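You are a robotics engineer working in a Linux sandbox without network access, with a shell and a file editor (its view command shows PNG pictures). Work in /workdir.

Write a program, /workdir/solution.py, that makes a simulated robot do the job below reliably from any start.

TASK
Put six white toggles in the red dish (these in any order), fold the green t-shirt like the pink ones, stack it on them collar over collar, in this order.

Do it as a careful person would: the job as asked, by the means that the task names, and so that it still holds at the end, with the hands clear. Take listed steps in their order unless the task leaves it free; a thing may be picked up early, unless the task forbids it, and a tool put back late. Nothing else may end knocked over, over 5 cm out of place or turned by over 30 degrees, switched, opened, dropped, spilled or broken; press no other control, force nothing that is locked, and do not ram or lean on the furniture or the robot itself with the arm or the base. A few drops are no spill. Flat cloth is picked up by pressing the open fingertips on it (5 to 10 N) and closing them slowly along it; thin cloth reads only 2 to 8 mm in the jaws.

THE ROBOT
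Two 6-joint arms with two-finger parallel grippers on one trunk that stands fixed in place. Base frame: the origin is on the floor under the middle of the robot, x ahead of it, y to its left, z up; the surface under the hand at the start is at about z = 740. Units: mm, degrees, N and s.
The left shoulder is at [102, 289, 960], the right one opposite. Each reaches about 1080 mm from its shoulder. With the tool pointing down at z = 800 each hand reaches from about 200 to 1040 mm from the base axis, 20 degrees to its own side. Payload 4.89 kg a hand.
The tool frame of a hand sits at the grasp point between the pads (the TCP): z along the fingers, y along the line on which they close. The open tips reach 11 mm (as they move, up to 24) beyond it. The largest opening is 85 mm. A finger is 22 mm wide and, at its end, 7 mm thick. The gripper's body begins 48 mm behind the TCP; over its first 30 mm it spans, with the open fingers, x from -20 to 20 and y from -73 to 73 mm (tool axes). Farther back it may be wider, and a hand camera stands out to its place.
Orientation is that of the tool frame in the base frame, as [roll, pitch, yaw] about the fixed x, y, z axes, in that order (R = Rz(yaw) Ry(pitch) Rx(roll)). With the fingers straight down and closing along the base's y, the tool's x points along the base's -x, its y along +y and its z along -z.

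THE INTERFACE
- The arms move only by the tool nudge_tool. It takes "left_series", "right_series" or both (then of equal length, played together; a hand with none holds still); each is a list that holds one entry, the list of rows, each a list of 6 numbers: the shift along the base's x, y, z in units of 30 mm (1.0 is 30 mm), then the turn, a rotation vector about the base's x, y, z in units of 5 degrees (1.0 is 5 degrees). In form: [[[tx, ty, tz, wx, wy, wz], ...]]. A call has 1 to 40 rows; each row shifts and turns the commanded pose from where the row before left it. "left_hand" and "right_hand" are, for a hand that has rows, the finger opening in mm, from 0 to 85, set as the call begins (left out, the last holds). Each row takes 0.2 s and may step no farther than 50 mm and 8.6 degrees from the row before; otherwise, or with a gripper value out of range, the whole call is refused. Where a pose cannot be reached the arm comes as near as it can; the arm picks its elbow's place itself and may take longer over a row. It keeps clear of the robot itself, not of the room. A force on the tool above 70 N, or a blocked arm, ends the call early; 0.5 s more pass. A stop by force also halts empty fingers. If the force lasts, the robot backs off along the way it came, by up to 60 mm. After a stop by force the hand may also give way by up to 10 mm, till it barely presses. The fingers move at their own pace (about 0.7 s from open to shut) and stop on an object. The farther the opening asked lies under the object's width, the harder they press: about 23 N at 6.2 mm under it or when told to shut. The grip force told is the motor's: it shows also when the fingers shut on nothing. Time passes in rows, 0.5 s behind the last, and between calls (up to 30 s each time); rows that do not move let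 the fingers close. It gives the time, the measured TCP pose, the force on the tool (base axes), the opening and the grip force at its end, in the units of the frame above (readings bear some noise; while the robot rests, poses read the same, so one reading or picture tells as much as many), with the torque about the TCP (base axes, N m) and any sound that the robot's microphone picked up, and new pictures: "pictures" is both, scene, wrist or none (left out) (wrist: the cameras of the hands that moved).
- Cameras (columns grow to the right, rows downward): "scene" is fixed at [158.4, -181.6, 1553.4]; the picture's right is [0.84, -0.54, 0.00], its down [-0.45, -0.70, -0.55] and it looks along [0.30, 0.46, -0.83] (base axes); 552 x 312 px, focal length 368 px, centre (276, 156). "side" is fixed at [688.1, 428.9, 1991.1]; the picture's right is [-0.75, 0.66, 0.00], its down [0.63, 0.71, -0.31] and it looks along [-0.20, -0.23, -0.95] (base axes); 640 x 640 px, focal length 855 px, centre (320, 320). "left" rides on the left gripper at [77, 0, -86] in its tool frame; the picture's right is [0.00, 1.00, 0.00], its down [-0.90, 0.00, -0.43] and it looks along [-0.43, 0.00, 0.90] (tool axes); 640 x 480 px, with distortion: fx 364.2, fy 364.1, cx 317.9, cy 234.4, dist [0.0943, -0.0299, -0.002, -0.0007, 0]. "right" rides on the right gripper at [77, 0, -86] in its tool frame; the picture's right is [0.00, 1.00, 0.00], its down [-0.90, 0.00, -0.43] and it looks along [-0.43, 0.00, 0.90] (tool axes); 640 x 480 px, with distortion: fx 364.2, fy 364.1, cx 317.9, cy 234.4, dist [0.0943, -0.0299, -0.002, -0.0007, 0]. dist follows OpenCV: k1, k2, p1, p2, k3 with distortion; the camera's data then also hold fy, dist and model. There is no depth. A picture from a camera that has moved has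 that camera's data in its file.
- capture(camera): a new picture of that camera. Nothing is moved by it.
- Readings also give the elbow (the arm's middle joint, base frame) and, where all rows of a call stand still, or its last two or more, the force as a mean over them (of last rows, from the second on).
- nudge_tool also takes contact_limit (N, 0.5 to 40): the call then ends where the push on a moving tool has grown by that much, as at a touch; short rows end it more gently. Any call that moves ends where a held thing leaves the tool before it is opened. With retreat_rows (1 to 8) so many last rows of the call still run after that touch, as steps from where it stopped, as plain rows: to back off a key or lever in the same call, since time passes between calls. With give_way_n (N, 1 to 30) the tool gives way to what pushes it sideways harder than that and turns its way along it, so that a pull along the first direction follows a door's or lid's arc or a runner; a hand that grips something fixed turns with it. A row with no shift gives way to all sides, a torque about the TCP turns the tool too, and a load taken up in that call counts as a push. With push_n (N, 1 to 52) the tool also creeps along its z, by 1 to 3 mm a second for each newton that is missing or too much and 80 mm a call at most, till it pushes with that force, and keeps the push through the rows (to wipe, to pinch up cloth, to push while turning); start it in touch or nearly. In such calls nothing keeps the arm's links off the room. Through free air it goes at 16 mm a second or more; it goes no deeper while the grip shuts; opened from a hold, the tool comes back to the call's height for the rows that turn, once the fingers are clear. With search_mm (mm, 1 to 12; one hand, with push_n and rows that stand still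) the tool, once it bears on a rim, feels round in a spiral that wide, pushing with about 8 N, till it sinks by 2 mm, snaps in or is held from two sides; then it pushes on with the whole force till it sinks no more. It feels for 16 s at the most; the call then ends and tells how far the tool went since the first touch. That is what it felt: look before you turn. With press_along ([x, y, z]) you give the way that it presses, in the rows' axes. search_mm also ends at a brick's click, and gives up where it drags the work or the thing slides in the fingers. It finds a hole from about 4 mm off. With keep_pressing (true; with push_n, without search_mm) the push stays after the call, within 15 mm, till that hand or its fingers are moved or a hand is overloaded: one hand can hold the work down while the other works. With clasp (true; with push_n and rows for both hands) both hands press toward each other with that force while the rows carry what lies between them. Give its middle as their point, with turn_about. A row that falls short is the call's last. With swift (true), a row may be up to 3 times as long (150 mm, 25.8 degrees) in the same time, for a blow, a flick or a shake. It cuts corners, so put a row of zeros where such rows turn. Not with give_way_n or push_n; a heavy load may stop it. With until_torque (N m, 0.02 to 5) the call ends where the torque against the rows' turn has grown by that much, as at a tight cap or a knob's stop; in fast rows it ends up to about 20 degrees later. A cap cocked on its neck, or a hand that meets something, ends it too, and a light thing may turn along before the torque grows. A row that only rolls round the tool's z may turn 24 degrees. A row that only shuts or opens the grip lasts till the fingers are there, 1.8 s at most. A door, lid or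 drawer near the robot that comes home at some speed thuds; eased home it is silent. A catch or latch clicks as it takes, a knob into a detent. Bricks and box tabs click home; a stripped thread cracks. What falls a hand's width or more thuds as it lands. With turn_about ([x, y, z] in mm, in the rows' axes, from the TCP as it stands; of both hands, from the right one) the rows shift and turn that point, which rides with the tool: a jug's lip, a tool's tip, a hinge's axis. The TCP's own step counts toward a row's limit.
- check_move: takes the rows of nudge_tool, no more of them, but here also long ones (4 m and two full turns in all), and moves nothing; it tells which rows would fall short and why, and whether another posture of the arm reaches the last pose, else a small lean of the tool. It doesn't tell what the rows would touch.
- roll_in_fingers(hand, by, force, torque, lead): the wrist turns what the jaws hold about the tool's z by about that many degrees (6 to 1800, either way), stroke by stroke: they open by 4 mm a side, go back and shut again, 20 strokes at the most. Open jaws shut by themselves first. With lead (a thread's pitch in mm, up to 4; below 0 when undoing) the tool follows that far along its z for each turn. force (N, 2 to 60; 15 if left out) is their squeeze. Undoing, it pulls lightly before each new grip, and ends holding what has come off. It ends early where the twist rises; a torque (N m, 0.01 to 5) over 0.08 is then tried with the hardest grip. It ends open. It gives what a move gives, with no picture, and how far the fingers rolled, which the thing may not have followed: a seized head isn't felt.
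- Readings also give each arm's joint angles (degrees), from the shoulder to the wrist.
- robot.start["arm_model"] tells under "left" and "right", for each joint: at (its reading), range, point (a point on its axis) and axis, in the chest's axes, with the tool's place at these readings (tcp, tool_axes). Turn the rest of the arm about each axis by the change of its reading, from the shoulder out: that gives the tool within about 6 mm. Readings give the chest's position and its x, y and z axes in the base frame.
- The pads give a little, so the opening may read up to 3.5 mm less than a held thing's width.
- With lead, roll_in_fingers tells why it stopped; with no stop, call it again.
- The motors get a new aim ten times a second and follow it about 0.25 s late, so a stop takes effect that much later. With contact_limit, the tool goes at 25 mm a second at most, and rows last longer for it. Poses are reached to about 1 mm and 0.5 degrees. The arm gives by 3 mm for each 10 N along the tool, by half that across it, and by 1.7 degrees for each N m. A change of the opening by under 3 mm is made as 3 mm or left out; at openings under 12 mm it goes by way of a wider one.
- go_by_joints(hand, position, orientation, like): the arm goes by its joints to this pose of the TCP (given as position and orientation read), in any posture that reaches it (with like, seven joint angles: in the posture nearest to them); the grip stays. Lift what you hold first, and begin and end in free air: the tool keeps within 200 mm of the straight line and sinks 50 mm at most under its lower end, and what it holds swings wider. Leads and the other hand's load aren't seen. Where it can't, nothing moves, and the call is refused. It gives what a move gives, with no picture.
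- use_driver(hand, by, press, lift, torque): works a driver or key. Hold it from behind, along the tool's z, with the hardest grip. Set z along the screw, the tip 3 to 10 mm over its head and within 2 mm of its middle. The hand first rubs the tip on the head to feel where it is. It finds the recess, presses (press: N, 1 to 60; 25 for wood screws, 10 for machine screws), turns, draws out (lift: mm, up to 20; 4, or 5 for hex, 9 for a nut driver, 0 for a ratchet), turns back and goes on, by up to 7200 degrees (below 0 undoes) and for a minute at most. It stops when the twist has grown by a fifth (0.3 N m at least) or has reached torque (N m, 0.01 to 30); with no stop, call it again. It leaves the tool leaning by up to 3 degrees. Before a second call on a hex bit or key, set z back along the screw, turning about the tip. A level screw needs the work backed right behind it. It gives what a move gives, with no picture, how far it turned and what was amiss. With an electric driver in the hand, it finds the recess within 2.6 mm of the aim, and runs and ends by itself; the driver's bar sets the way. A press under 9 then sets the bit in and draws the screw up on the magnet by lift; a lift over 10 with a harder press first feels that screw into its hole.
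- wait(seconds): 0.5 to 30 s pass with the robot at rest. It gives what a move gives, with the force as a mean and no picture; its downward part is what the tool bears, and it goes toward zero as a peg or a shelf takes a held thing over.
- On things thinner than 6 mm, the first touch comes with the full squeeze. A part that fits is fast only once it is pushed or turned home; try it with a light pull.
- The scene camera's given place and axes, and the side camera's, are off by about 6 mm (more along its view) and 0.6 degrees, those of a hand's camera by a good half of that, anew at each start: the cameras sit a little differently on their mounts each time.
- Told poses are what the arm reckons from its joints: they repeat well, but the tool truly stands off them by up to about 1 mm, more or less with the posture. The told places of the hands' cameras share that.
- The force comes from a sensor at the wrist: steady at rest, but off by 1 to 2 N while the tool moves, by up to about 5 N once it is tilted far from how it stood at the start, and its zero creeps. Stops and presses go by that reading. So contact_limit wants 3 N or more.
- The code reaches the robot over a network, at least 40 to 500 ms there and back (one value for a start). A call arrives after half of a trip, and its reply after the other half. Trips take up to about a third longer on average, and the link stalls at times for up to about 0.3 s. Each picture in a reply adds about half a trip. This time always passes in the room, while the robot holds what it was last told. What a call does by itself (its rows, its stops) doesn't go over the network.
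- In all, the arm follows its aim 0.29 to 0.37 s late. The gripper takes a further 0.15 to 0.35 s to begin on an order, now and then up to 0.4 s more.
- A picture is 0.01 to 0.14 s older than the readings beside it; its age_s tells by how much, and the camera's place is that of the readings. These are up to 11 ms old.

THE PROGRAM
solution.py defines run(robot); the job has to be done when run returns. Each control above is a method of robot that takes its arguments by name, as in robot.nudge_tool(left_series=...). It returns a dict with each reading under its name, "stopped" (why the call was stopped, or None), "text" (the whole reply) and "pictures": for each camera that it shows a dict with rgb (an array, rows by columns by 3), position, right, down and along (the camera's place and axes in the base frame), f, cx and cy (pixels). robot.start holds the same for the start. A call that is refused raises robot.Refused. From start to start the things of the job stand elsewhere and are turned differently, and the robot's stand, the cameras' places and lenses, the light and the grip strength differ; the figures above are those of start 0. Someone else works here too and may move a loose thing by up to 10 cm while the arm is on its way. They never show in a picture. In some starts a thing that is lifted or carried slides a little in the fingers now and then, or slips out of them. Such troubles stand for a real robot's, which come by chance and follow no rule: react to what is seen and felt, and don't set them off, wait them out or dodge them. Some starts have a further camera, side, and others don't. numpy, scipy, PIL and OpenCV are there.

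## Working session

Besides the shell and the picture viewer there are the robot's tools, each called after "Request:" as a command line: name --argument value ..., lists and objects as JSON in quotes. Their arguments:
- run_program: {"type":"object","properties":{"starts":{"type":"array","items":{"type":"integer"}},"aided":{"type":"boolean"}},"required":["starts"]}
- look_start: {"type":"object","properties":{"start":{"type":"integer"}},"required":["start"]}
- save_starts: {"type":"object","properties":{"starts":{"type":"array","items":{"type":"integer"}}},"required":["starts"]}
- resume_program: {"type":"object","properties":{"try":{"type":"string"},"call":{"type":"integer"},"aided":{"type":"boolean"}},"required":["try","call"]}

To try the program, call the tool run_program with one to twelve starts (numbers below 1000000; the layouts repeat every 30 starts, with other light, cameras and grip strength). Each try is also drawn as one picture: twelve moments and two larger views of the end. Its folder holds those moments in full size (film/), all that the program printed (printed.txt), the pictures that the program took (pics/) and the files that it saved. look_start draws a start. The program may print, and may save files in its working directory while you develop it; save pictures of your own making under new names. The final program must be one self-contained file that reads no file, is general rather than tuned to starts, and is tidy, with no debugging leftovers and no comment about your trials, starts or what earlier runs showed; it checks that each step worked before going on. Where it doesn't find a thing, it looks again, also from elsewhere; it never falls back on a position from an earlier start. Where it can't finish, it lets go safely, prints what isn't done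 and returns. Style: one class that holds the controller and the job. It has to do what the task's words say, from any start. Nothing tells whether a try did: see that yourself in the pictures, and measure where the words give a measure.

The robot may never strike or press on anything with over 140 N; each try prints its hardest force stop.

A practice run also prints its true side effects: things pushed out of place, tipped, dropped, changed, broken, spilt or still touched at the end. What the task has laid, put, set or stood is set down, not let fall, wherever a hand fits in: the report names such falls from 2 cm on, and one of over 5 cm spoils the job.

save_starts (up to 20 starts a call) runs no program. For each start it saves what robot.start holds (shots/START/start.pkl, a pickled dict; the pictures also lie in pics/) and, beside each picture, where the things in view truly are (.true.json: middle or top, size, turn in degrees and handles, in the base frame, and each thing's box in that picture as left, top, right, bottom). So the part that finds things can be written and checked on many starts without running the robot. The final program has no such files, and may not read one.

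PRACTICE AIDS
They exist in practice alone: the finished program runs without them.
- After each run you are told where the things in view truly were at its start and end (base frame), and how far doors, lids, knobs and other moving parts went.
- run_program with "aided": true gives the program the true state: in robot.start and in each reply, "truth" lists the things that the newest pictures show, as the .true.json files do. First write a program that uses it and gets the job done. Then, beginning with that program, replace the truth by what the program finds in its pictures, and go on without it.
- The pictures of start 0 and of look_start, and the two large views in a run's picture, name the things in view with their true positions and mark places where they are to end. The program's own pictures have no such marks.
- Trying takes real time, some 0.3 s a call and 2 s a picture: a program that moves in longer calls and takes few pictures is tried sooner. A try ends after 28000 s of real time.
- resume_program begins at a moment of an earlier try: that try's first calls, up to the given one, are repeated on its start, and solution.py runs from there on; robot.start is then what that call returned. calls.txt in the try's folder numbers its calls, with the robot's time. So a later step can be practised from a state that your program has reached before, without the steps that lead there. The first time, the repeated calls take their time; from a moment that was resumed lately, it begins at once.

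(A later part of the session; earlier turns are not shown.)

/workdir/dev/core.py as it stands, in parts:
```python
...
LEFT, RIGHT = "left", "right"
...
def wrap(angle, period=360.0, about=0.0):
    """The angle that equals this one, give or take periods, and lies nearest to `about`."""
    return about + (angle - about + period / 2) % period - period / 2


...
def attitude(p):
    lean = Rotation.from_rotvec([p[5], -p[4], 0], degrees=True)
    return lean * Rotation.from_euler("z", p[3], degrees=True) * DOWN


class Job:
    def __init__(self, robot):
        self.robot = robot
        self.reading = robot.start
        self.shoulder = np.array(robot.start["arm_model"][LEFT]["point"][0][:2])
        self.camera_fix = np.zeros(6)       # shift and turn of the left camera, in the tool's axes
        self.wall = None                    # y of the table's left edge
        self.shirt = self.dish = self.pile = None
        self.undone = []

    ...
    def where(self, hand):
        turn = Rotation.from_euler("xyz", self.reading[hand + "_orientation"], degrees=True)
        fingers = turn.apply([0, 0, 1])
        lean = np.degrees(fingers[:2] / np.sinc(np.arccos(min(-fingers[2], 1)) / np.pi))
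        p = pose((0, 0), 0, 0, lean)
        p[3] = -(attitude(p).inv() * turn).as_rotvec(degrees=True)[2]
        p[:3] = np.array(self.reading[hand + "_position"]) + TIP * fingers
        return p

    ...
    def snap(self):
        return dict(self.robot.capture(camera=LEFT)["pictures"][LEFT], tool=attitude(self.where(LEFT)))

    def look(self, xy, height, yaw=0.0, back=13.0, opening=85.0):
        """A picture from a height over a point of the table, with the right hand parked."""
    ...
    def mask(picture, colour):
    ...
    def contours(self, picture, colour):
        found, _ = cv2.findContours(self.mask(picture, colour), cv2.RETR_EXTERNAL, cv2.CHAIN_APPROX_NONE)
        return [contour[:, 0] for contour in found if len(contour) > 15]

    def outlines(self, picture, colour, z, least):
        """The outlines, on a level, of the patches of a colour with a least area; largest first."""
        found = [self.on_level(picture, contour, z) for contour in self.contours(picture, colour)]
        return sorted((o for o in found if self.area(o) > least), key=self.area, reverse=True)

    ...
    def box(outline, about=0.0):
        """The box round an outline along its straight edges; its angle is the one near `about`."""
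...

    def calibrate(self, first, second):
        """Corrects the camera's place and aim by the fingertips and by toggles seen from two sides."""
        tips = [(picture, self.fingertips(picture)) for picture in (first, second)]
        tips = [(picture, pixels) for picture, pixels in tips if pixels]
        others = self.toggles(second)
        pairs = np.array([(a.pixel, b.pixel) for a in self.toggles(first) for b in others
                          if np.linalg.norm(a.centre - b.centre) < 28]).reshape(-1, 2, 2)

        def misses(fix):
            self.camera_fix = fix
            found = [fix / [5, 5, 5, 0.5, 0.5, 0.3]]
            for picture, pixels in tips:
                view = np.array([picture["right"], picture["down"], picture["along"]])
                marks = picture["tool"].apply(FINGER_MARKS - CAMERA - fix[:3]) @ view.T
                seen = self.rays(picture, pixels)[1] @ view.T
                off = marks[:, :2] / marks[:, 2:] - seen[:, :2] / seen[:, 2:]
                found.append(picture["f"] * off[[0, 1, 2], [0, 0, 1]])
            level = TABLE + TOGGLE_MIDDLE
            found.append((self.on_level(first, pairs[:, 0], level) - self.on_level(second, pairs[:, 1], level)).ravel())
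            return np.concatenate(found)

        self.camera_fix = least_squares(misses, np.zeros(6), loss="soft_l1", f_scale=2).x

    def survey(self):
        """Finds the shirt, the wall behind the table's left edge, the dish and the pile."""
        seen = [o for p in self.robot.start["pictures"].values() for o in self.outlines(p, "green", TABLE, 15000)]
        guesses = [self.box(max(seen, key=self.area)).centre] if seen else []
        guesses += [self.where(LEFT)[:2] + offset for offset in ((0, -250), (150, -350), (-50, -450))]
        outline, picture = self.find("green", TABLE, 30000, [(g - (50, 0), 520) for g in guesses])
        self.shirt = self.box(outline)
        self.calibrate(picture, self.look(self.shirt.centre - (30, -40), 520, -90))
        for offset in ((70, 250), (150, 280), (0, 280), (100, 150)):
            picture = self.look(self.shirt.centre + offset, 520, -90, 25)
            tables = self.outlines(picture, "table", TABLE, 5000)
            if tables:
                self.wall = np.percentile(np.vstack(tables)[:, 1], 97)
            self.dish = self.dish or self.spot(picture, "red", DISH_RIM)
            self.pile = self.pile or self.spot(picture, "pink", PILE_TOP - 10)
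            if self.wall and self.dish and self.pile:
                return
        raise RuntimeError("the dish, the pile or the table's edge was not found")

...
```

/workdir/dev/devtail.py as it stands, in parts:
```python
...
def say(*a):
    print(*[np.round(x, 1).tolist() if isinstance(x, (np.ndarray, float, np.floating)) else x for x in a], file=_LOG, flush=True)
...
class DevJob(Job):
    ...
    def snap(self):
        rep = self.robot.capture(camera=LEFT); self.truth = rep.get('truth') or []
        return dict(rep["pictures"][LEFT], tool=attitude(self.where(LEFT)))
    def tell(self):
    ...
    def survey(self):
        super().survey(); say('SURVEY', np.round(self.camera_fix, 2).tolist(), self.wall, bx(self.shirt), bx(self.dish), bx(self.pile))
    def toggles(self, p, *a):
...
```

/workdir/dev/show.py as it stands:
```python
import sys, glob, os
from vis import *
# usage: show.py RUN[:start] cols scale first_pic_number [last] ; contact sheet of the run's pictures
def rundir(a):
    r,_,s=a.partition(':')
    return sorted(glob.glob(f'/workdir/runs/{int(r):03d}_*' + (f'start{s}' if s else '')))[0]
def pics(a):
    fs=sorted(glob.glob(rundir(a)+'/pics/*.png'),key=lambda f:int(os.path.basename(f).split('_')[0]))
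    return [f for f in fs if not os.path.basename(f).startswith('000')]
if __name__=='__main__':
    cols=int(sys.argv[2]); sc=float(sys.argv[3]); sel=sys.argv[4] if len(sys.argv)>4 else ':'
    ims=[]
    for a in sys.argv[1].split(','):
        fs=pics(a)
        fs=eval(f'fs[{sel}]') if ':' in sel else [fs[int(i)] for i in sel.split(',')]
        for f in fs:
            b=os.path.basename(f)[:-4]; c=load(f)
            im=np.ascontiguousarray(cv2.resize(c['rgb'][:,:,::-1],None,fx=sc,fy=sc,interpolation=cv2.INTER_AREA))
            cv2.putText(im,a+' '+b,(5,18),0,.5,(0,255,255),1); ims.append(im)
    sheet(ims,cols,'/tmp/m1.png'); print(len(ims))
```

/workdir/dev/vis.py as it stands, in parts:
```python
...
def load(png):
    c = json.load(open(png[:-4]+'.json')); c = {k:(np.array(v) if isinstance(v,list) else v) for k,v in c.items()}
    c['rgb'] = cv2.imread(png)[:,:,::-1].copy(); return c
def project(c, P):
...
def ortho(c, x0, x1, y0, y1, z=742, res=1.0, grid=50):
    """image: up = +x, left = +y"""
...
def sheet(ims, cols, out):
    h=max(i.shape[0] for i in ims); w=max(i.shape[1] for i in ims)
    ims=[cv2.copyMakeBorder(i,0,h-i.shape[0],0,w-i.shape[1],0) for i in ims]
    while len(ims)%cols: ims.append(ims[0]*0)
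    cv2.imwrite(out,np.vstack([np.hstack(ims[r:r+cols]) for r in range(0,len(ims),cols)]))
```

```bash
cd /workdir/runs && cat > ../dev/sum.sh <<'E'
for d in /workdir/runs/$1_start*; do echo == $(basename $d) $(grep -c "^DISH " $d/log.txt) dishlooks; grep -E "DRAG|HEM|MEAS green|STOP|TROUBLE|Error|DISHMOVED|reach|UNDONE" $d/log.txt | cut -c1-200 | tr '\n' ';'; grep "MEAS pink" $d/log.txt | tail -1;  grep "3 0 {'push_n': 8" $d/log.txt | grep -o "w .*" | tr '\n' ';'; grep -o "'top_z': [0-9.]*" $d/log.txt | tail -4 | cut -c10- | tr '\n' ' '; echo; done
E
sh ../dev/sum.sh 022; cd ../dev; python - <<'E'
from vis import *
from show import *
ims=[]
for s in (92,94,102,93,97,101):
    for f in pics(f'22:{s}')[-2 if s%2==0 else -1:]:
        im=cv2.imread(f)[20:420,100:560].copy(); cv2.putText(im,str(s)+' '+f[-12:],(5,18),0,.5,(0,255,255),1); ims.append(im)
sheet(ims,4,'/tmp/m1.png')
E
```

```text
== 022_start101 7 dishlooks
DRAG [31.7, -80.1];HEM [3.5, -0.7];MEAS green [[391.1, 636.7], -2.5, 192.8, 205.7];MEAS pink [[390.4, 630.9], -3.5, 189.2, 173.8]
w 6.1 36.7 ;778.0 776.0 815.0 815.0 
== 022_start102 9 dishlooks
DRAG [24.3, -59.9];HEM [3.0, -9.6];MEAS green [[389.1, 601.1], 2.2, 194.2, 191.3];MEAS pink [[389.8, 601.9], 3.2, 188.3, 172.8]
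w 7.1 17.4 ;781.0 822.0 822.0 819.0 
== 022_start92 7 dishlooks
DRAG [0.0, -0.0];HEM [2.9, 1.5];MEAS green [[451.3, 525.5], 6.8, 191.3, 184.6];MEAS pink [[450.7, 529.3], 6.8, 187.5, 172.2]
w 6.3 27.1 ;778.0 824.0 824.0 816.0 
== 022_start93 7 dishlooks
DRAG [0.0, -0.0];HEM [3.4, -0.5];MEAS green [[451.3, 525.0], -3.8, 195.0, 200.1];MEAS pink [[451.6, 498.1], -3.0, 190.0, 174.1]
w 6.8 22.4 ;777.0 774.0 822.0 822.0 
== 022_start94 7 dishlooks
DRAG [15.8, -40.1];  281.2 3 0 {'push_n': 6.0} l [625.3, 133.5, 744.4, -89.0, -3.0, 0.2] F 5.0 w 2.3 31.7 r [619.7, 2.2, 744.7, 91.2, -3.5, 0.0] F 3.5 w 3.2 41.2 STOP stopped in row 1 (left hand): the force on the tool ;HEM [11.1, 11.0];MEAS green [[364.2, 439.8], 7.8, 189.2, 192.2];MEAS pink [[364.5, 432.4], 7.2, 189.8, 174.0]
w 9.6 31.9 ;773.0 815.0 815.0 812.0 
== 022_start97 8 dishlooks
DRAG [0.0, -0.0];HEM [4.8, 3.2];MEAS green [[473.4, 527.5], 7.8, 192.6, 196.1];MEAS pink [[478.3, 502.4], 8.0, 189.7, 174.3]
w 6.0 30.9 ;777.0 773.0 821.0 821.0 
```

View /tmp/m1.png

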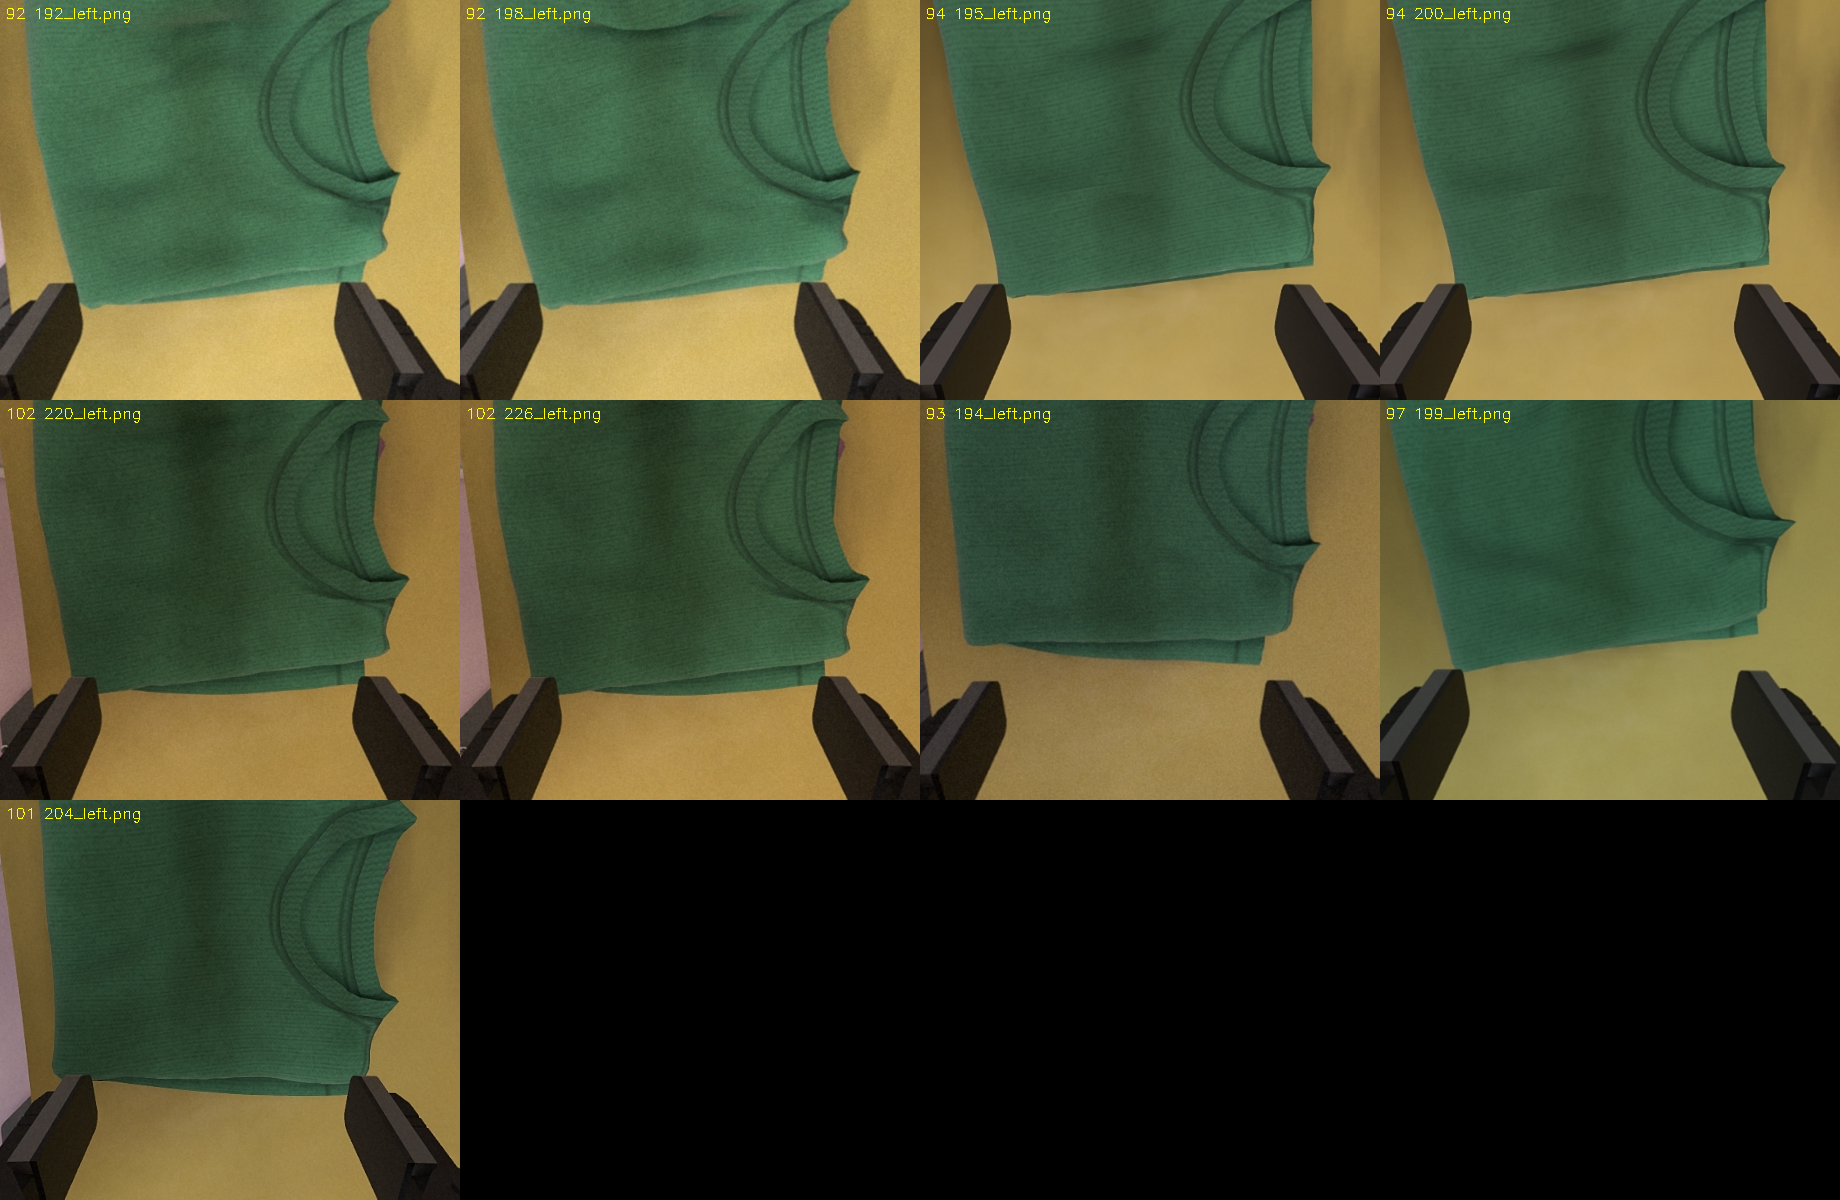

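```bash
cd /workdir/runs && grep -B4 -A4 STOP 022_start94/log.txt | cut -c1-420; grep -B1 -A1 "^DISH " 022_start102/log.txt | grep -E "TOG|DISH" | cut -c1-150 | tail -12; cd ../dev; python - <<'E'
from vis import *
from show import *
from core import *
J=Job.__new__(Job); J.camera_fix=np.zeros(6)
ims=[]
for s in (92,94,102):
    fs=pics(f'22:{s}')
    for f,z in ((fs[-4],755),(fs[-2],793),(fs[-1],793)):
        c=load(f); b=J.box(J.outlines(c,'green',z,9000)[0]); x,y=b.centre
        im=ortho(c,x-125,x+125,y-125,y+125,z,.6); cv2.putText(im,str(s)+' '+f[-12:],(5,400),0,.5,(0,255,255),1); ims.append(im)
sheet(ims,3,'/tmp/m1.png')
E
```

```text
TRUE {'centre': [452.0, 68.0, 747.0], 'corners': [[619.0, -19.0, 750.0], [626.0, 153.0, 746.0], [248.0, 148.0, 744.0], [252.0, -24.0, 745.0]], 'top_z': 767.0, 'own_corners': [[260.0, 24.0, 753.0], [255.0, 86.0, 756.0], [545.0, 35.0, 761.0], [553.0, 102.0, 751.0]], 'lies_open': 0.57, 'neck': [630.0, 75.0, 742.0]}
  276.5 15 46.0  l [624.8, 134.7, 747.1, -89.1, -3.0, 0.3] F -0.4 w 46.4 0.0 r [619.9, 1.5, 747.0, 91.1, -2.9, 0.0] F 0.1 w 46.4 0.0 
  278.0 3 None {'push_n': 6.0} l [624.5, 134.3, 740.9, -89.1, -3.0, 0.3] F 2.3 w 46.4 0.2 r [619.8, 1.3, 741.3, 91.1, -3.0, 0.0] F 2.4 w 46.4 0.4 
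  279.6 3 None {'push_n': 6.0} l [624.0, 134.5, 740.0, -89.1, -3.1, 0.3] F 6.1 w 46.7 0.7 r [619.0, 1.5, 740.6, 91.1, -3.0, 0.0] F 5.6 w 46.7 1.1 
  281.2 3 0 {'push_n': 6.0} l [625.3, 133.5, 744.4, -89.0, -3.0, 0.2] F 5.0 w 2.3 31.7 r [619.7, 2.2, 744.7, 91.2, -3.5, 0.0] F 3.5 w 3.2 41.2 STOP stopped in row 1 (left hand): the force on the tool passed its limit at 70 N (the readings are from after the stop); the commanded pose is now the measured one
  285.5 17 None  l [400.7, 131.3, 859.0, -89.2, -3.1, 0.2] F -0.1 w 2.3 40.3 r [406.0, -2.1, 854.5, 91.2, -2.8, 0.1] F -1.2 w 3.2 41.0 
HEM [11.1, 11.0]
  288.8 9 None  l [330.7, 140.2, 765.2, -89.1, -3.2, -0.3] F 0.8 w 2.3 41.0 r [341.3, 7.8, 764.8, 90.8, -2.8, -0.3] F 0.7 w 3.2 40.5 
  290.5 1 24  l [330.8, 140.2, 765.3, -88.6, -3.2, -0.4] F 0.0 w 24.4 0.1 r [341.4, 7.7, 764.8, 90.8, -2.8, -0.3] F -0.1 w 24.1 0.1 
DISH [[699.5, 633.6], -13.0, 159.2, 129.8] 0
DISH [[699.6, 633.4], -13.0, 159.1, 129.7] 1
DISH [[699.5, 633.4], -13.0, 159.2, 129.8] 2
DISH [[699.7, 633.4], -13.0, 159.1, 129.6] 3
DISH [[699.5, 633.4], -13.0, 159.2, 129.7] 4
DISH [[701.5, 632.5], -12.8, 159.1, 129.7] 5
DISH [[701.3, 632.6], -12.8, 159.2, 129.7] 5
DISH [[701.4, 632.7], -12.8, 159.1, 129.6] 5
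DISH [[701.3, 633.0], -12.8, 159.2, 129.7] 6
```

View /tmp/m1.png

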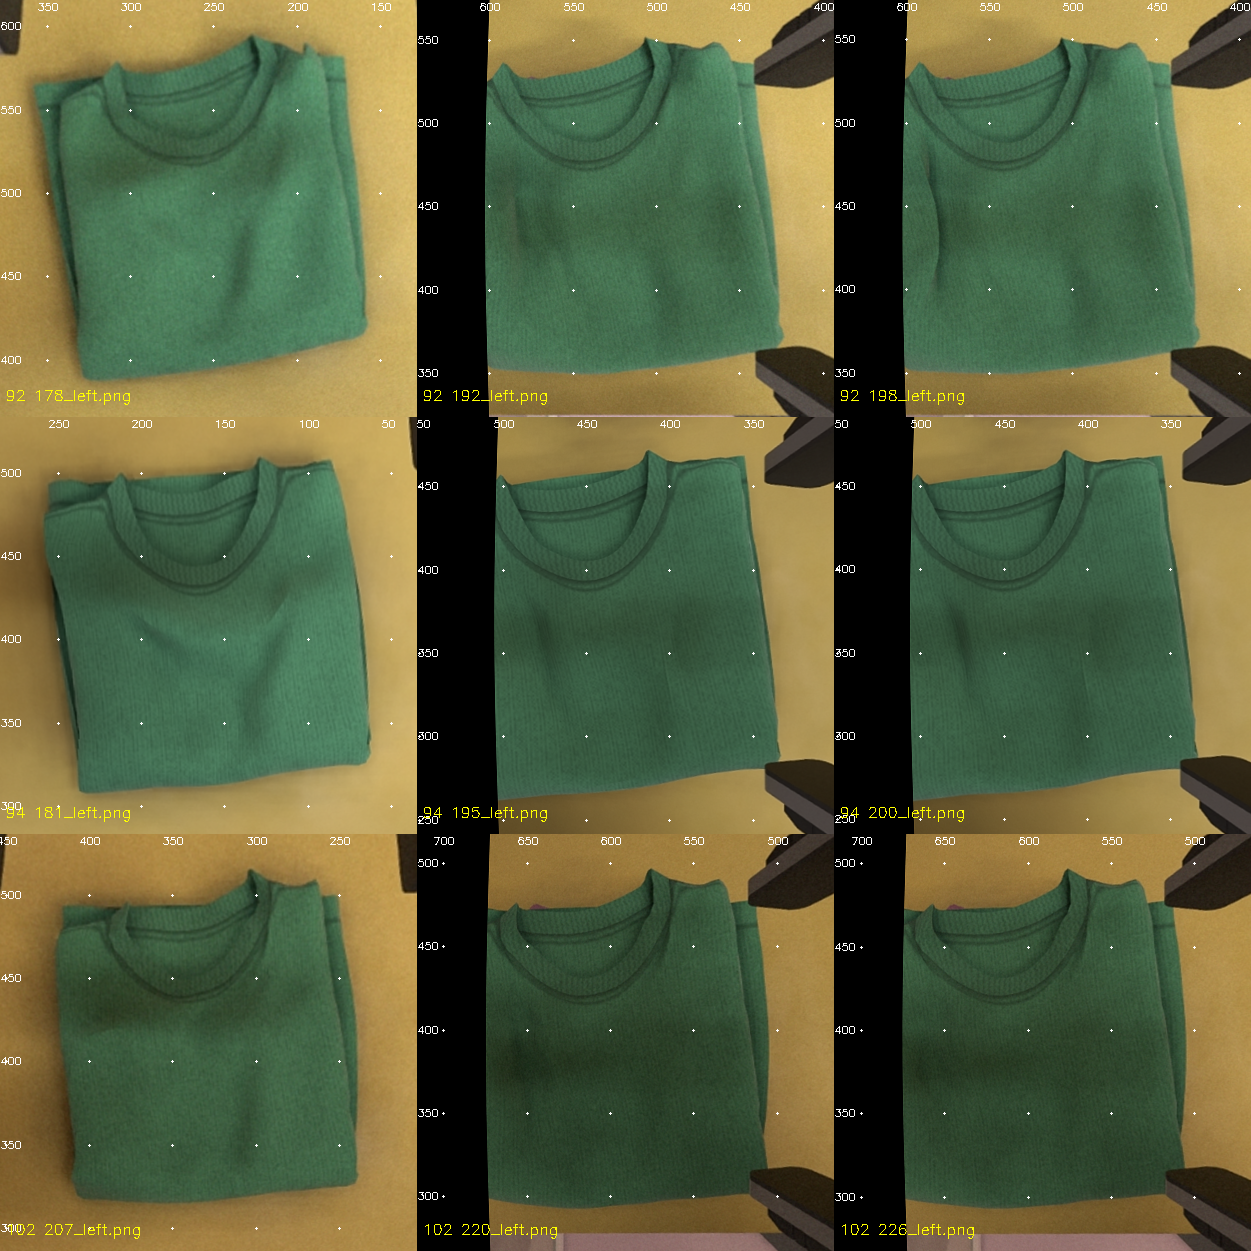

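```bash
cd /workdir/runs && awk '/^DISH .* 5$/{f=1} f{print} /^DISH .* 6$/{exit}' 022_start102/log.txt | cut -c1-150 | head -24; cd ../dev; python - <<'E'
from vis import *
from show import *
from core import *
J=Job.__new__(Job); J.camera_fix=np.zeros(6)
ims=[]
for s in (92,94,102,93,97,101):
    fs=pics(f'22:{s}'); f=fs[-3 if s%2==0 else -2]; z=793
    c=load(f); b=J.box(J.outlines(c,'green',z,9000)[0]); x,y=b.centre
    im=ortho(c,x-125,x+125,y-125,y+125,z,.6); cv2.putText(im,str(s)+' '+f[-12:],(5,400),0,.5,(0,255,255),1); ims.append(im)
fs=[f for f in pics('22:102') if load(f)['position'][2]<960 and abs(load(f)['position'][1]-441)<120 and load(f)['position'][0]<520]
ims+=[cv2.resize(cv2.imread(f),(417,313)) for f in fs[-3:]]
sheet(ims,3,'/tmp/m1.png')
E
```

```text
DISH [[701.5, 632.5], -12.8, 159.1, 129.7] 5
  182.9 14 85.0  l [486.7, 260.1, 1135.3, -0.0, -12.9, 0.1] F -1.2 w 85.3 0.1 
TOG []
  187.3 14 85.0  l [652.2, 453.6, 1095.7, -89.8, -0.0, 13.0] F -0.3 w 85.3 0.0 
TOG [([409.0, 436.0], -156)]
  193.2 18 50  l [409.0, 434.5, 809.5, 23.9, -0.1, -0.1] F 0.1 w 50.0 0.0 
TOG []
  198.4 18 85.0  l [702.1, 601.7, 915.7, -90.1, 0.1, 12.8] F 0.0 w 85.3 0.1 
DISH [[701.3, 632.6], -12.8, 159.2, 129.7] 5
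  202.8 14 85.0  l [487.1, 261.0, 1135.2, 0.1, -13.2, 0.3] F -1.1 w 85.3 0.1 
TOG []
  207.2 14 85.0  l [651.7, 452.1, 1095.3, -89.9, -0.2, 13.2] F -0.4 w 85.3 0.1 
TOG [([410.0, 436.0], -155)]
  213.1 18 50  l [410.5, 434.9, 810.8, 25.2, 0.2, -0.0] F 0.1 w 50.0 0.1 
TOG []
  218.3 18 85.0  l [700.9, 602.5, 915.0, -89.9, 0.2, 12.9] F -0.2 w 85.3 0.1 
DISH [[701.4, 632.7], -12.8, 159.1, 129.6] 5
  222.8 14 85.0  l [487.6, 261.2, 1135.4, -0.2, -13.2, 0.0] F -0.8 w 85.3 0.1 
TOG []
  227.2 14 85.0  l [651.8, 451.9, 1095.5, -89.8, -0.0, 12.9] F -0.6 w 85.3 0.0 
TOG [([409.0, 436.0], -158)]
  232.2 14 70  l [409.0, 436.0, 810.1, -67.8, -0.1, 0.3] F 0.4 w 70.0 0.0 
TOG [([414.0, 438.0], -156)]
  234.3 1 None  l [414.7, 438.0, 772.4, -65.3, 0.1, -0.2] F 0.5 w 70.0 0.1 
```

View /tmp/m1.png

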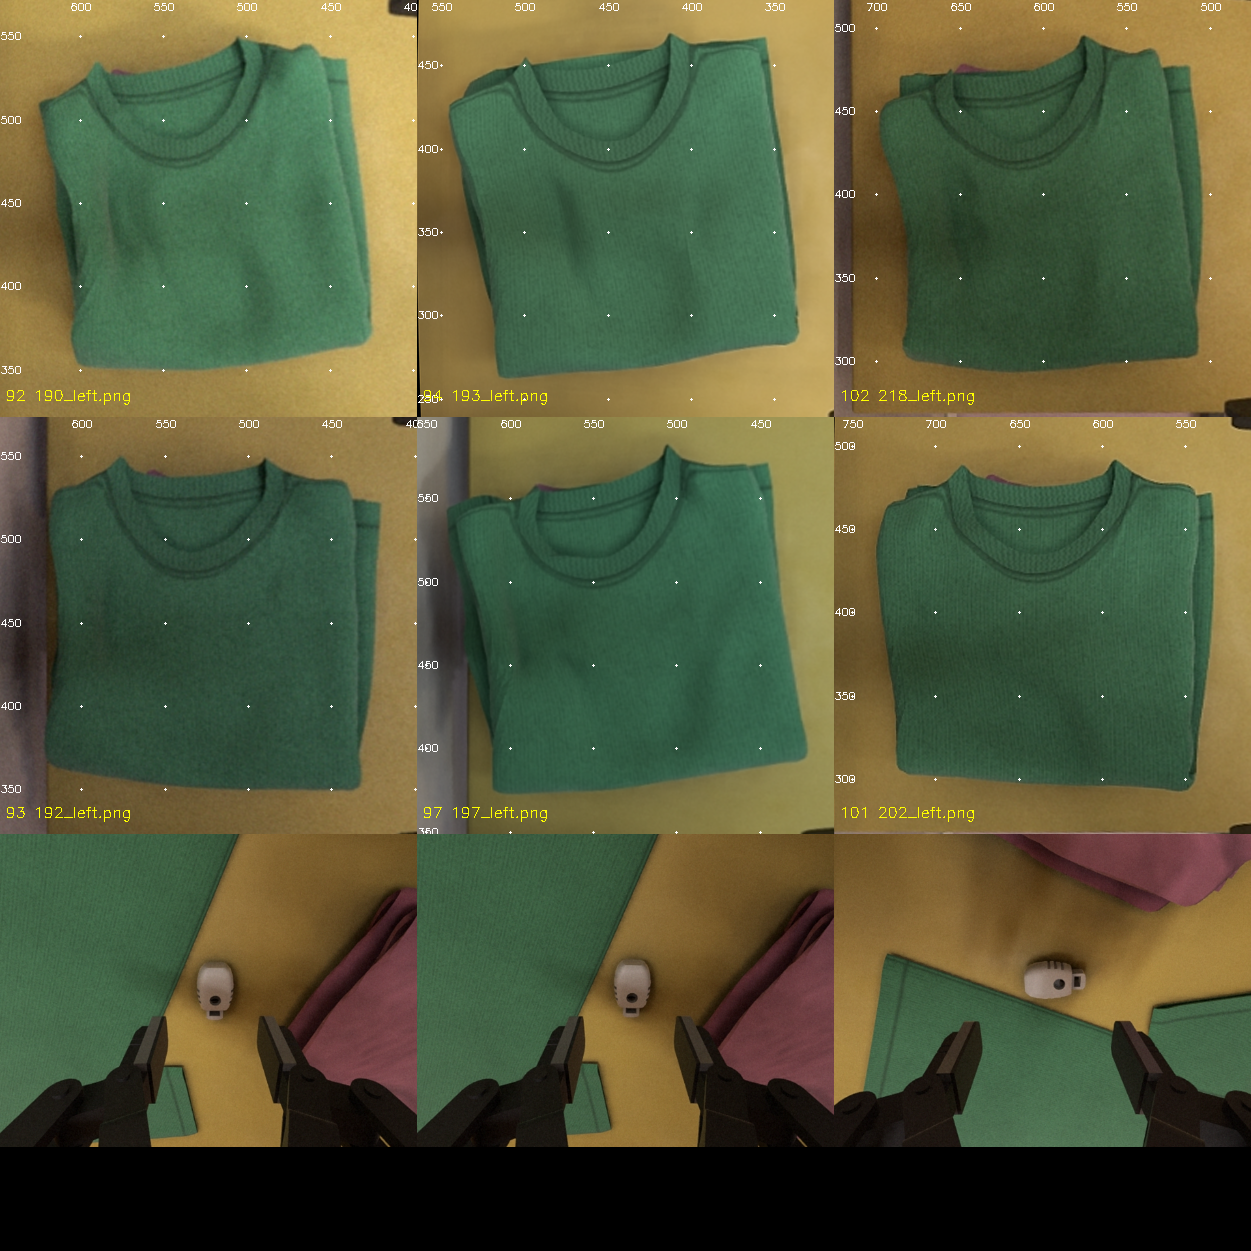

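```bash
cd /workdir/dev && cat > fin.py <<'E'
import sys,glob,re,numpy as np
# true corner-based size of the packet at the end, against my measure
for r in sys.argv[1:]:
  for d in sorted(glob.glob(f'/workdir/runs/{r}_start*')):
    L=open(d+'/log.txt').read().split('\n')
    k=[i for i,l in enumerate(L) if l.startswith('MEAS green')]
    if not k: print(d[-12:],'-'); continue
    m=eval(L[k[-1]][11:]); T=[l for l in L[k[-1]:] if l.startswith('TRUE')]
    strip=[eval(l[6:].split(' area')[0]) for l in L if l.startswith('SHIRT')]
    sw=[s[3] for s in strip if s[2]>300][-1]
    if not T: print(d[-12:],m); continue
    t=eval(T[-1][5:]); a=np.radians(m[1]); R=np.array([[np.cos(a),np.sin(a)],[-np.sin(a),np.cos(a)]])
    c=(np.array(t['corners'])[:,:2]-m[0])@R.T
    print(d[-12:],'strip',sw,'table',strip[-1][2:],'pile',m[2:],'corners u',np.sort(c[:,0]).round(),'v',np.sort(c[:,1]).round(),'neck',((np.array(t['neck'][:2])-m[0])@R.T).round(),t['neck'][2],'top',t['top_z'])
E
python fin.py 021 022; python - <<'E'
from vis import *
from show import *
from core import *
J=Job.__new__(Job); J.camera_fix=np.zeros(6)
for r,P in (('22:102',(415,441,757)),('19:74',(574,-74,757))):
  for f in pics(r)[:34]:
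    c=load(f); uv=project(c,np.array(P))
    if not(np.all(uv>20) and uv[0]<620 and uv[1]<300): continue
    hsv=cv2.cvtColor(cv2.GaussianBlur(c['rgb'],(0,0),.9),cv2.COLOR_RGB2HSV_FULL).astype(float); hsv[...,0]*=360/256
    rad=int(8*364/np.linalg.norm(c['position']-P)); x,y=uv.astype(int)
    p=hsv[y-rad:y+rad+1,x-rad:x+rad+1].reshape(-1,3); t=hsv[J.mask(c,'table')>0]
    if np.median(p[:,1])<130: print(r,f[-12:-9],int(c['position'][2]),np.percentile(p,[20,50,80],axis=0).T.round().astype(int).tolist(),'med',np.median(hsv[...,2]),'table',np.percentile(t[:,1],[2,50]))
E
```

```text
/021_start65 strip 174.4 table [192.1, 176.4] pile [195.8, 188.8] corners u [-95. -90.  71.  74.] v [-92. -92.  80.  86.] neck [90.  6.] 782.0 top 823.0
/021_start69 strip 182.2 table [194.6, 185.1] pile [195.1, 203.0] corners u [-90. -88.  70.  82.] v [-96. -92.  78.  98.] neck [90. 17.] 783.0 top 821.0
/021_start73 strip 177.8 table [201.5, 183.4] pile [202.9, 197.4] corners u [-100.  -95.   80.   93.] v [-88. -86.  85.  91.] neck [96. -1.] 782.0 top 817.0
/021_start76 strip 178.4 table [194.3, 185.2] pile [196.3, 203.5] corners u [-93. -91.  70.  91.] v [-92. -83.  91. 101.] neck [93. 15.] 782.0 top 822.0
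/021_start78 strip 175.9 table [198.6, 177.1] pile [201.1, 189.4] corners u [-96. -85.  74.  90.] v [-86. -81.  87.  92.] neck [96.  3.] 782.0 top 823.0
022_start101 strip 179.4 table [190.9, 183.8] pile [192.8, 205.7] corners u [-92. -89.  80.  85.] v [-98. -89.  80.  87.] neck [85.  4.] 789.0 top 815.0
022_start102 strip 172.1 table [190.1, 178.0] pile [194.2, 191.3] corners u [-90. -87.  83.  83.] v [-90. -87.  84.  86.] neck [83. 13.] 788.0 top 819.0
/022_start92 strip 183.3 table [190.3, 184.3] pile [191.3, 184.6] corners u [-87. -85.  76.  82.] v [-96. -86.  91.  97.] neck [87. 13.] 790.0 top 816.0
/022_start93 strip 184.9 table [193.9, 188.7] pile [195.0, 200.1] corners u [-89. -89.  71.  82.] v [-100.  -94.   90.   96.] neck [91. 13.] 789.0 top 822.0
/022_start94 strip 177.8 table [189.2, 181.9] pile [189.2, 192.2] corners u [-88. -88.  90.  90.] v [-95. -85.  85.  87.] neck [85.  5.] 787.0 top 812.0
/022_start97 strip 184.8 table [192.4, 189.5] pile [192.6, 196.1] corners u [-93. -85.  84.  86.] v [-99. -94.  89.  98.] neck [85.  6.] 789.0 top 821.0
22:102 002 1260 [[22, 24, 25], [60, 62, 65], [94, 141, 143]] med 125.0 table [137. 158.]
22:102 005 1261 [[21, 22, 24], [43, 46, 48], [119, 163, 165]] med 105.0 table [133. 158.]
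22:102 007 1261 [[22, 24, 25], [46, 48, 52], [149, 174, 181]] med 140.0 table [136. 159.]
22:102 012 1261 [[24, 25, 27], [58, 60, 62], [107, 160, 162]] med 140.0 table [135. 157.]
22:102 030 1260 [[24, 25, 27], [58, 60, 62], [109, 160, 163]] med 140.0 table [136. 157.]
22:102 049 1261 [[24, 24, 25], [57, 58, 61], [100, 157, 161]] med 138.0 table [136. 157.]
22:102 067 1261 [[24, 25, 27], [57, 59, 60], [100, 151, 153]] med 132.0 table [136. 157.]
22:102 084 1261 [[24, 25, 25], [57, 59, 60], [105, 149, 151]] med 128.0 table [136. 158.]
22:102 101 1260 [[24, 24, 25], [58, 60, 61], [108, 154, 156]] med 132.0 table [136. 157.]
22:102 103 1221 [[22, 22, 24], [38, 40, 42], [150, 174, 178]] med 125.0 table [139. 160.]
22:102 106 921 [[24, 25, 27], [76, 84, 91], [78, 123, 131]] med 102.0 table [141. 161.]
22:102 110 1261 [[24, 25, 27], [57, 59, 62], [88, 147, 150]] med 126.0 table [137. 158.]
22:102 113 1221 [[21, 22, 24], [38, 40, 42], [165, 189, 193]] med 137.0 table [138. 159.]
22:102 115 922 [[24, 25, 27], [68, 82, 90], [75, 120, 130]] med 97.0 table [142.66 162.  ]
22:102 120 1261 [[24, 25, 27], [56, 58, 60], [117, 163, 166]] med 140.0 table [136. 156.]
22:102 122 1221 [[21, 22, 24], [38, 40, 44], [156, 189, 193]] med 136.0 table [138. 159.]
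19:74 002 1261 [[0, 300, 350], [7, 8, 10], [124, 179, 188]] med 119.0 table [118. 143.]
19:74 012 1262 [[0, 330, 350], [7, 8, 9], [140, 190, 199]] med 129.0 table [117. 142.]
19:74 030 1261 [[0, 270, 347], [7, 8, 11], [125, 175, 185]] med 120.0 table [118. 143.]
19:74 048 1261 [[0, 300, 350], [7, 8, 11], [133, 183, 192]] med 122.0 table [117. 143.]
19:74 066 1261 [[0, 321, 350], [7, 8, 10], [134, 181, 188]] med 121.0 table [118. 143.]
19:74 083 1261 [[0, 300, 350], [7, 8, 11], [133, 183, 192]] med 121.0 table [117. 143.]
19:74 086 922 [[0, 7, 260], [8, 10, 11], [116, 180, 183]] med 87.0 table [107. 134.]
19:74 100 1261 [[0, 300, 347], [7, 8, 9], [124, 172, 180]] med 113.0 table [118. 143.]
19:74 103 922 [[14, 17, 20], [21, 23, 29], [103, 146, 149]] med 104.0 table [125. 138.]
```

```bash
cd /workdir/dev && python - <<'E'
s=open('core.py').read()
def rep(a,b,n=1):
    global s
    assert s.count(a)==n,(a,s.count(a))
    s=s.replace(a,b)
rep('''        self.wall = None ''','''        self.gains = np.ones(3)             # its white balance
        self.wall = None ''')
rep('''        return dict(self.robot.capture(camera=LEFT)["pictures"][LEFT], tool=attitude(self.where(LEFT)))
''','''        picture = self.robot.capture(camera=LEFT)["pictures"][LEFT]
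        return dict(picture, rgb=(picture["rgb"] * self.gains).astype(np.uint8), tool=attitude(self.where(LEFT)))
''')
rep('''    def calibrate(self, first, second):''','''    def balance(self, picture):
        """Sets the white balance by the bright things that lie on the shirt."""
        shirt = max(self.contours(picture, "green"), key=len)
        green = self.mask(picture, "green")
        holes = cv2.erode(cv2.fillPoly(np.zeros_like(green), [shirt], 1) & (1 - green), np.ones((3, 3)))
        colours = picture["rgb"][holes > 0]
        colours = colours[colours.min(axis=1) > np.median(picture["rgb"][green > 0].max(axis=1))]
        if len(colours) > 100:
            white = np.median(colours, axis=0)
            self.gains = np.maximum(white.min() / white, 0.7)

    def calibrate(self, first, second):''')
rep('''        self.calibrate(picture, self.look(self.shirt.centre - (30, -40), 520, -90))
''','''        self.balance(picture)
        self.calibrate(self.snap(), self.look(self.shirt.centre - (30, -40), 520, -90))
''')
open('core.py','w').write(s)
s=open('devtail.py').read()
s=s.replace('''return dict(rep["pictures"][LEFT], tool=attitude(self.where(LEFT)))''','''p = rep["pictures"][LEFT]; return dict(p, rgb=(p["rgb"] * self.gains).astype(np.uint8), tool=attitude(self.where(LEFT)))''')
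s=s.replace("say('SURVEY', ","say('SURVEY', np.round(self.gains, 2).tolist(), ")
open('devtail.py','w').write(s)
E
cat > off4.py <<'E'
from vis import *
from show import *
from core import *
import glob
def hsv(c):
    h=cv2.cvtColor(cv2.GaussianBlur(c['rgb'],(0,0),.9),cv2.COLOR_RGB2HSV_FULL).astype(float); h[...,0]=wrap(h[...,0]*360/256,360,90); return h
def st(c,m):
    p=hsv(c)[m>0]
    return np.percentile(p[:,:2],[1,50,99],axis=0).T.round().astype(int).tolist() if len(p) else None
for d in sorted(glob.glob('/workdir/runs/01[049]_*')+glob.glob('/workdir/runs/022_*')):
    r=d[-11:].split('/')[-1]; fs=sorted(glob.glob(d+'/pics/*left.png'))[1:]
    J=Job.__new__(Job); J.camera_fix=np.zeros(6); J.dish=None; J.gains=np.ones(3)
    c=load(fs[0]); J.balance(c)
    w=lambda c: dict(c,rgb=(c['rgb']*J.gains).astype(np.uint8))
    E=lambda c,k: cv2.erode(J.mask(c,k),np.ones((7,7)))
    c2=[load(f) for f in fs[:4]]; c2=max(c2,key=lambda c:min(J.mask(c,'pink').sum(),J.mask(c,'red').sum()))
    print(os.path.basename(d),J.gains.round(2),'G',st(w(c),E(c,'green')),'T',st(w(c),E(c,'table')),'P',st(w(c2),E(c2,'pink')),'R',st(w(c2),E(c2,'red')))
E
python off4.py
```

```text
010_start0 [0.95 1.   0.99] G [[124, 143, 148], [93, 107, 114]] T [[39, 45, 48], [120, 139, 162]] P [[-22, -20, -14], [83, 89, 103]] R [[-3, 0, 4], [163, 196, 250]]
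010_start14 [0.99 1.   0.97] G [[132, 145, 148], [101, 109, 114]] T [[39, 44, 48], [120, 140, 162]] P [[-22, -20, -17], [83, 89, 95]] R [[-3, 0, 3], [168, 197, 249]]
014_start30 [0.97 1.   0.96] G [[127, 145, 149], [92, 107, 113]] T [[38, 45, 48], [116, 135, 156]] P [[-21, -14, -8], [87, 96, 105]] R [[-3, -1, 3], [182, 198, 234]]
014_start42 [0.95 0.97 1.  ] G [[139, 145, 149], [103, 109, 114]] T [[41, 45, 49], [119, 136, 151]] P [[-21, -15, -13], [89, 96, 104]] R [[-3, 0, 1], [179, 203, 238]]
014_start44 [0.99 1.   0.99] G [[135, 145, 148], [100, 109, 114]] T [[41, 46, 48], [114, 132, 157]] P [[-27, -22, -20], [79, 87, 94]] R [[-3, 0, 3], [166, 194, 247]]
014_start46 [0.94 0.99 1.  ] G [[131, 145, 148], [99, 108, 112]] T [[39, 45, 48], [117, 137, 158]] P [[-21, -17, -10], [88, 97, 104]] R [[-3, -1, 1], [189, 204, 236]]
014_start48 [0.92 0.97 1.  ] G [[139, 145, 149], [103, 109, 113]] T [[41, 46, 48], [120, 137, 149]] P [[-21, -15, -13], [90, 97, 102]] R [[-1, 0, 3], [191, 204, 233]]
014_start49 [0.91 0.96 1.  ] G [[138, 145, 148], [101, 107, 112]] T [[42, 46, 49], [116, 135, 148]] P [[-24, -21, -15], [85, 90, 102]] R [[-3, 0, 3], [170, 202, 249]]
019_start60 [0.88 0.94 1.  ] G [[132, 143, 148], [100, 109, 114]] T [[41, 45, 49], [125, 142, 158]] P [[-22, -20, -15], [88, 94, 107]] R [[-3, -1, 4], [161, 193, 251]]
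019_start65 [0.85 0.93 1.  ] G [[134, 143, 146], [97, 106, 111]] T [[41, 45, 48], [121, 139, 158]] P [[-21, -17, -11], [89, 98, 105]] R [[-1, 0, 3], [186, 207, 237]]
019_start73 [0.91 0.96 1.  ] G [[135, 145, 149], [98, 107, 114]] T [[41, 45, 48], [121, 137, 153]] P [[-22, -15, -10], [90, 98, 108]] R [[-3, -1, 1], [172, 205, 235]]
019_start74 [0.94 0.98 1.  ] G [[134, 145, 148], [99, 109, 113]] T [[39, 45, 48], [119, 136, 158]] P [[-25, -22, -21], [85, 92, 99]] R [[-3, -1, 1], [165, 200, 251]]
019_start76 [0.89 0.97 1.  ] G [[132, 143, 146], [93, 104, 108]] T [[41, 45, 48], [115, 134, 153]] P [[-22, -17, -11], [85, 93, 102]] R [[-1, 0, 3], [185, 200, 232]]
019_start78 [0.89 0.96 1.  ] G [[139, 145, 149], [101, 108, 112]] T [[42, 46, 49], [119, 135, 148]] P [[-21, -15, -13], [88, 95, 100]] R [[-1, 0, 3], [190, 204, 232]]
022_start101 [0.92 0.97 1.  ] G [[139, 145, 149], [100, 107, 113]] T [[41, 45, 48], [121, 136, 149]] P [[-25, -22, -17], [84, 90, 99]] R [[-4, -1, 3], [158, 193, 248]]
022_start102 [0.83 0.92 1.  ] G [[135, 143, 148], [98, 107, 113]] T [[41, 45, 48], [122, 138, 155]] P [[-21, -15, -10], [87, 97, 105]] R [[-3, 0, 3], [175, 203, 237]]
022_start92 [0.94 0.98 1.  ] G [[136, 145, 149], [98, 106, 112]] T [[41, 46, 49], [115, 132, 149]] P [[-22, -15, -11], [84, 93, 101]] R [[-3, -1, 3], [165, 196, 227]]
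022_start93 [0.94 1.   0.97] G [[131, 146, 149], [98, 109, 116]] T [[41, 45, 49], [119, 136, 154]] P [[-22, -15, -10], [87, 97, 106]] R [[-4, -1, 3], [166, 201, 241]]
022_start94 [0.95 0.99 1.  ] G [[135, 145, 148], [97, 107, 111]] T [[39, 45, 48], [119, 134, 150]] P [[-25, -22, -18], [83, 90, 103]] R [[-4, -1, 1], [159, 187, 247]]
022_start97 [1.   0.95 0.93] G [[136, 145, 148], [100, 108, 112]] T [[32, 45, 48], [120, 137, 167]] P [[-18, -14, -10], [91, 99, 104]] R [[-3, 0, 1], [181, 208, 237]]
```

```bash
cd /workdir/runs && grep -E "^(DISH|TOG)|TOUCH|w 0\.|1 0 " 022_start97/log.txt | cut -c1-140 | sed -n 3,44p; for d in 010* 014* 019* 021*; do echo -n "$d:$(grep -c '^DISH ' $d/log.txt) "; done
```

```text
DISH [[838.7, 427.4], -1.5, 159.7, 130.3] 0
TOG [([617.0, 162.0], 112), ([552.0, 236.0], 164), ([544.0, 87.0], -143), ([485.0, 160.0], 82), ([412.0, 101.0], 144), ([401.0, 229.0], -162
TOG [([546.0, 85.0], -148), ([554.0, 236.0], 165), ([484.0, 160.0], 80)]
  25.3 1 0  l [554.5, 235.8, 744.6, -15.4, -0.1, -0.2] F 0.5 w 28.9 30.9 
DISH [[838.6, 427.6], -1.5, 159.8, 130.2] 1
TOG [([616.0, 161.0], 110), ([542.0, 85.0], -143), ([485.0, 160.0], 81), ([412.0, 101.0], 145), ([400.0, 229.0], -160)]
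TOG [([542.0, 85.0], -135), ([616.0, 162.0], 110), ([485.0, 164.0], 84)]
  54.7 1 0  l [616.1, 161.2, 745.3, -70.5, 0.4, 0.1] F 0.5 w 28.9 31.2 
  62.8 9 None {'contact_limit': 4} l [879.1, 452.0, 746.3, 88.5, 0.2, 0.1] F 1.0 w 28.9 30.7 TOUCH
DISH [[838.6, 427.8], -1.5, 159.6, 129.7] 2
TOG [([543.0, 86.0], -144), ([485.0, 160.0], 83), ([413.0, 100.0], 145), ([401.0, 229.0], -160)]
TOG [([485.0, 163.0], 80), ([411.0, 101.0], 146), ([545.0, 87.0], -142)]
  85.4 1 0  l [485.5, 163.8, 745.2, 79.8, 0.3, 0.0] F 0.4 w 28.9 30.4 
DISH [[838.7, 427.5], -1.5, 159.8, 130.2] 3
TOG [([542.0, 85.0], -143), ([412.0, 101.0], 144), ([400.0, 229.0], -159)]
TOG [([545.0, 89.0], -140)]
  112.8 1 0  l [544.3, 89.3, 744.7, 39.8, -0.1, 0.0] F 0.3 w 28.9 30.8 
  119.9 9 None {'contact_limit': 4} l [839.5, 452.0, 745.8, 88.9, 0.3, 0.1] F 0.6 w 28.9 30.9 TOUCH
DISH [[839.9, 427.8], -1.8, 159.6, 129.9] 4
TOG [([413.0, 100.0], 145), ([400.0, 229.0], -160)]
TOG [([404.0, 230.0], -160), ([413.0, 101.0], 151)]
  141.0 1 0  l [404.6, 229.5, 744.7, 19.4, 0.3, 0.0] F 0.4 w 28.9 30.8 
DISH [[839.9, 427.7], -1.5, 159.8, 130.0] 5
TOG [([413.0, 101.0], 144)]
TOG [([415.0, 101.0], 145)]
  169.0 1 0  l [415.3, 100.8, 744.5, -35.3, -0.1, -0.1] F 0.8 w 28.9 30.7 
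  176.4 9 None {'contact_limit': 4} l [799.6, 403.1, 763.5, 88.6, -0.0, -0.2] F 1.8 w 28.9 30.9 TOUCH
DISH [[840.2, 427.8], -1.5, 159.5, 129.7] 4
  191.7 9 None {'contact_limit': 4} l [801.1, 454.4, 751.0, 88.3, 0.0, 0.1] F -0.3 w 28.9 30.9 TOUCH
DISH [[839.9, 427.4], -1.8, 159.7, 130.0] 6
TOG []
  332.6 8 None {'contact_limit': 3} l [467.8, 570.6, 793.2, 7.9, -0.3, 15.9] F 2.8 w 5.7 30.7 TOUCH
010_start0:6 010_start14:6 014_start30:10 014_start42:6 014_start44:6 014_start46:14 014_start48:6 014_start49:6 019_start60:7 019_start65:10 019_start73:9 019_start74:7 019_start76:7 019_start78:7 021_start65:7 021_start69:16 021_start73:9 021_start76:7 021_start78:7 
```

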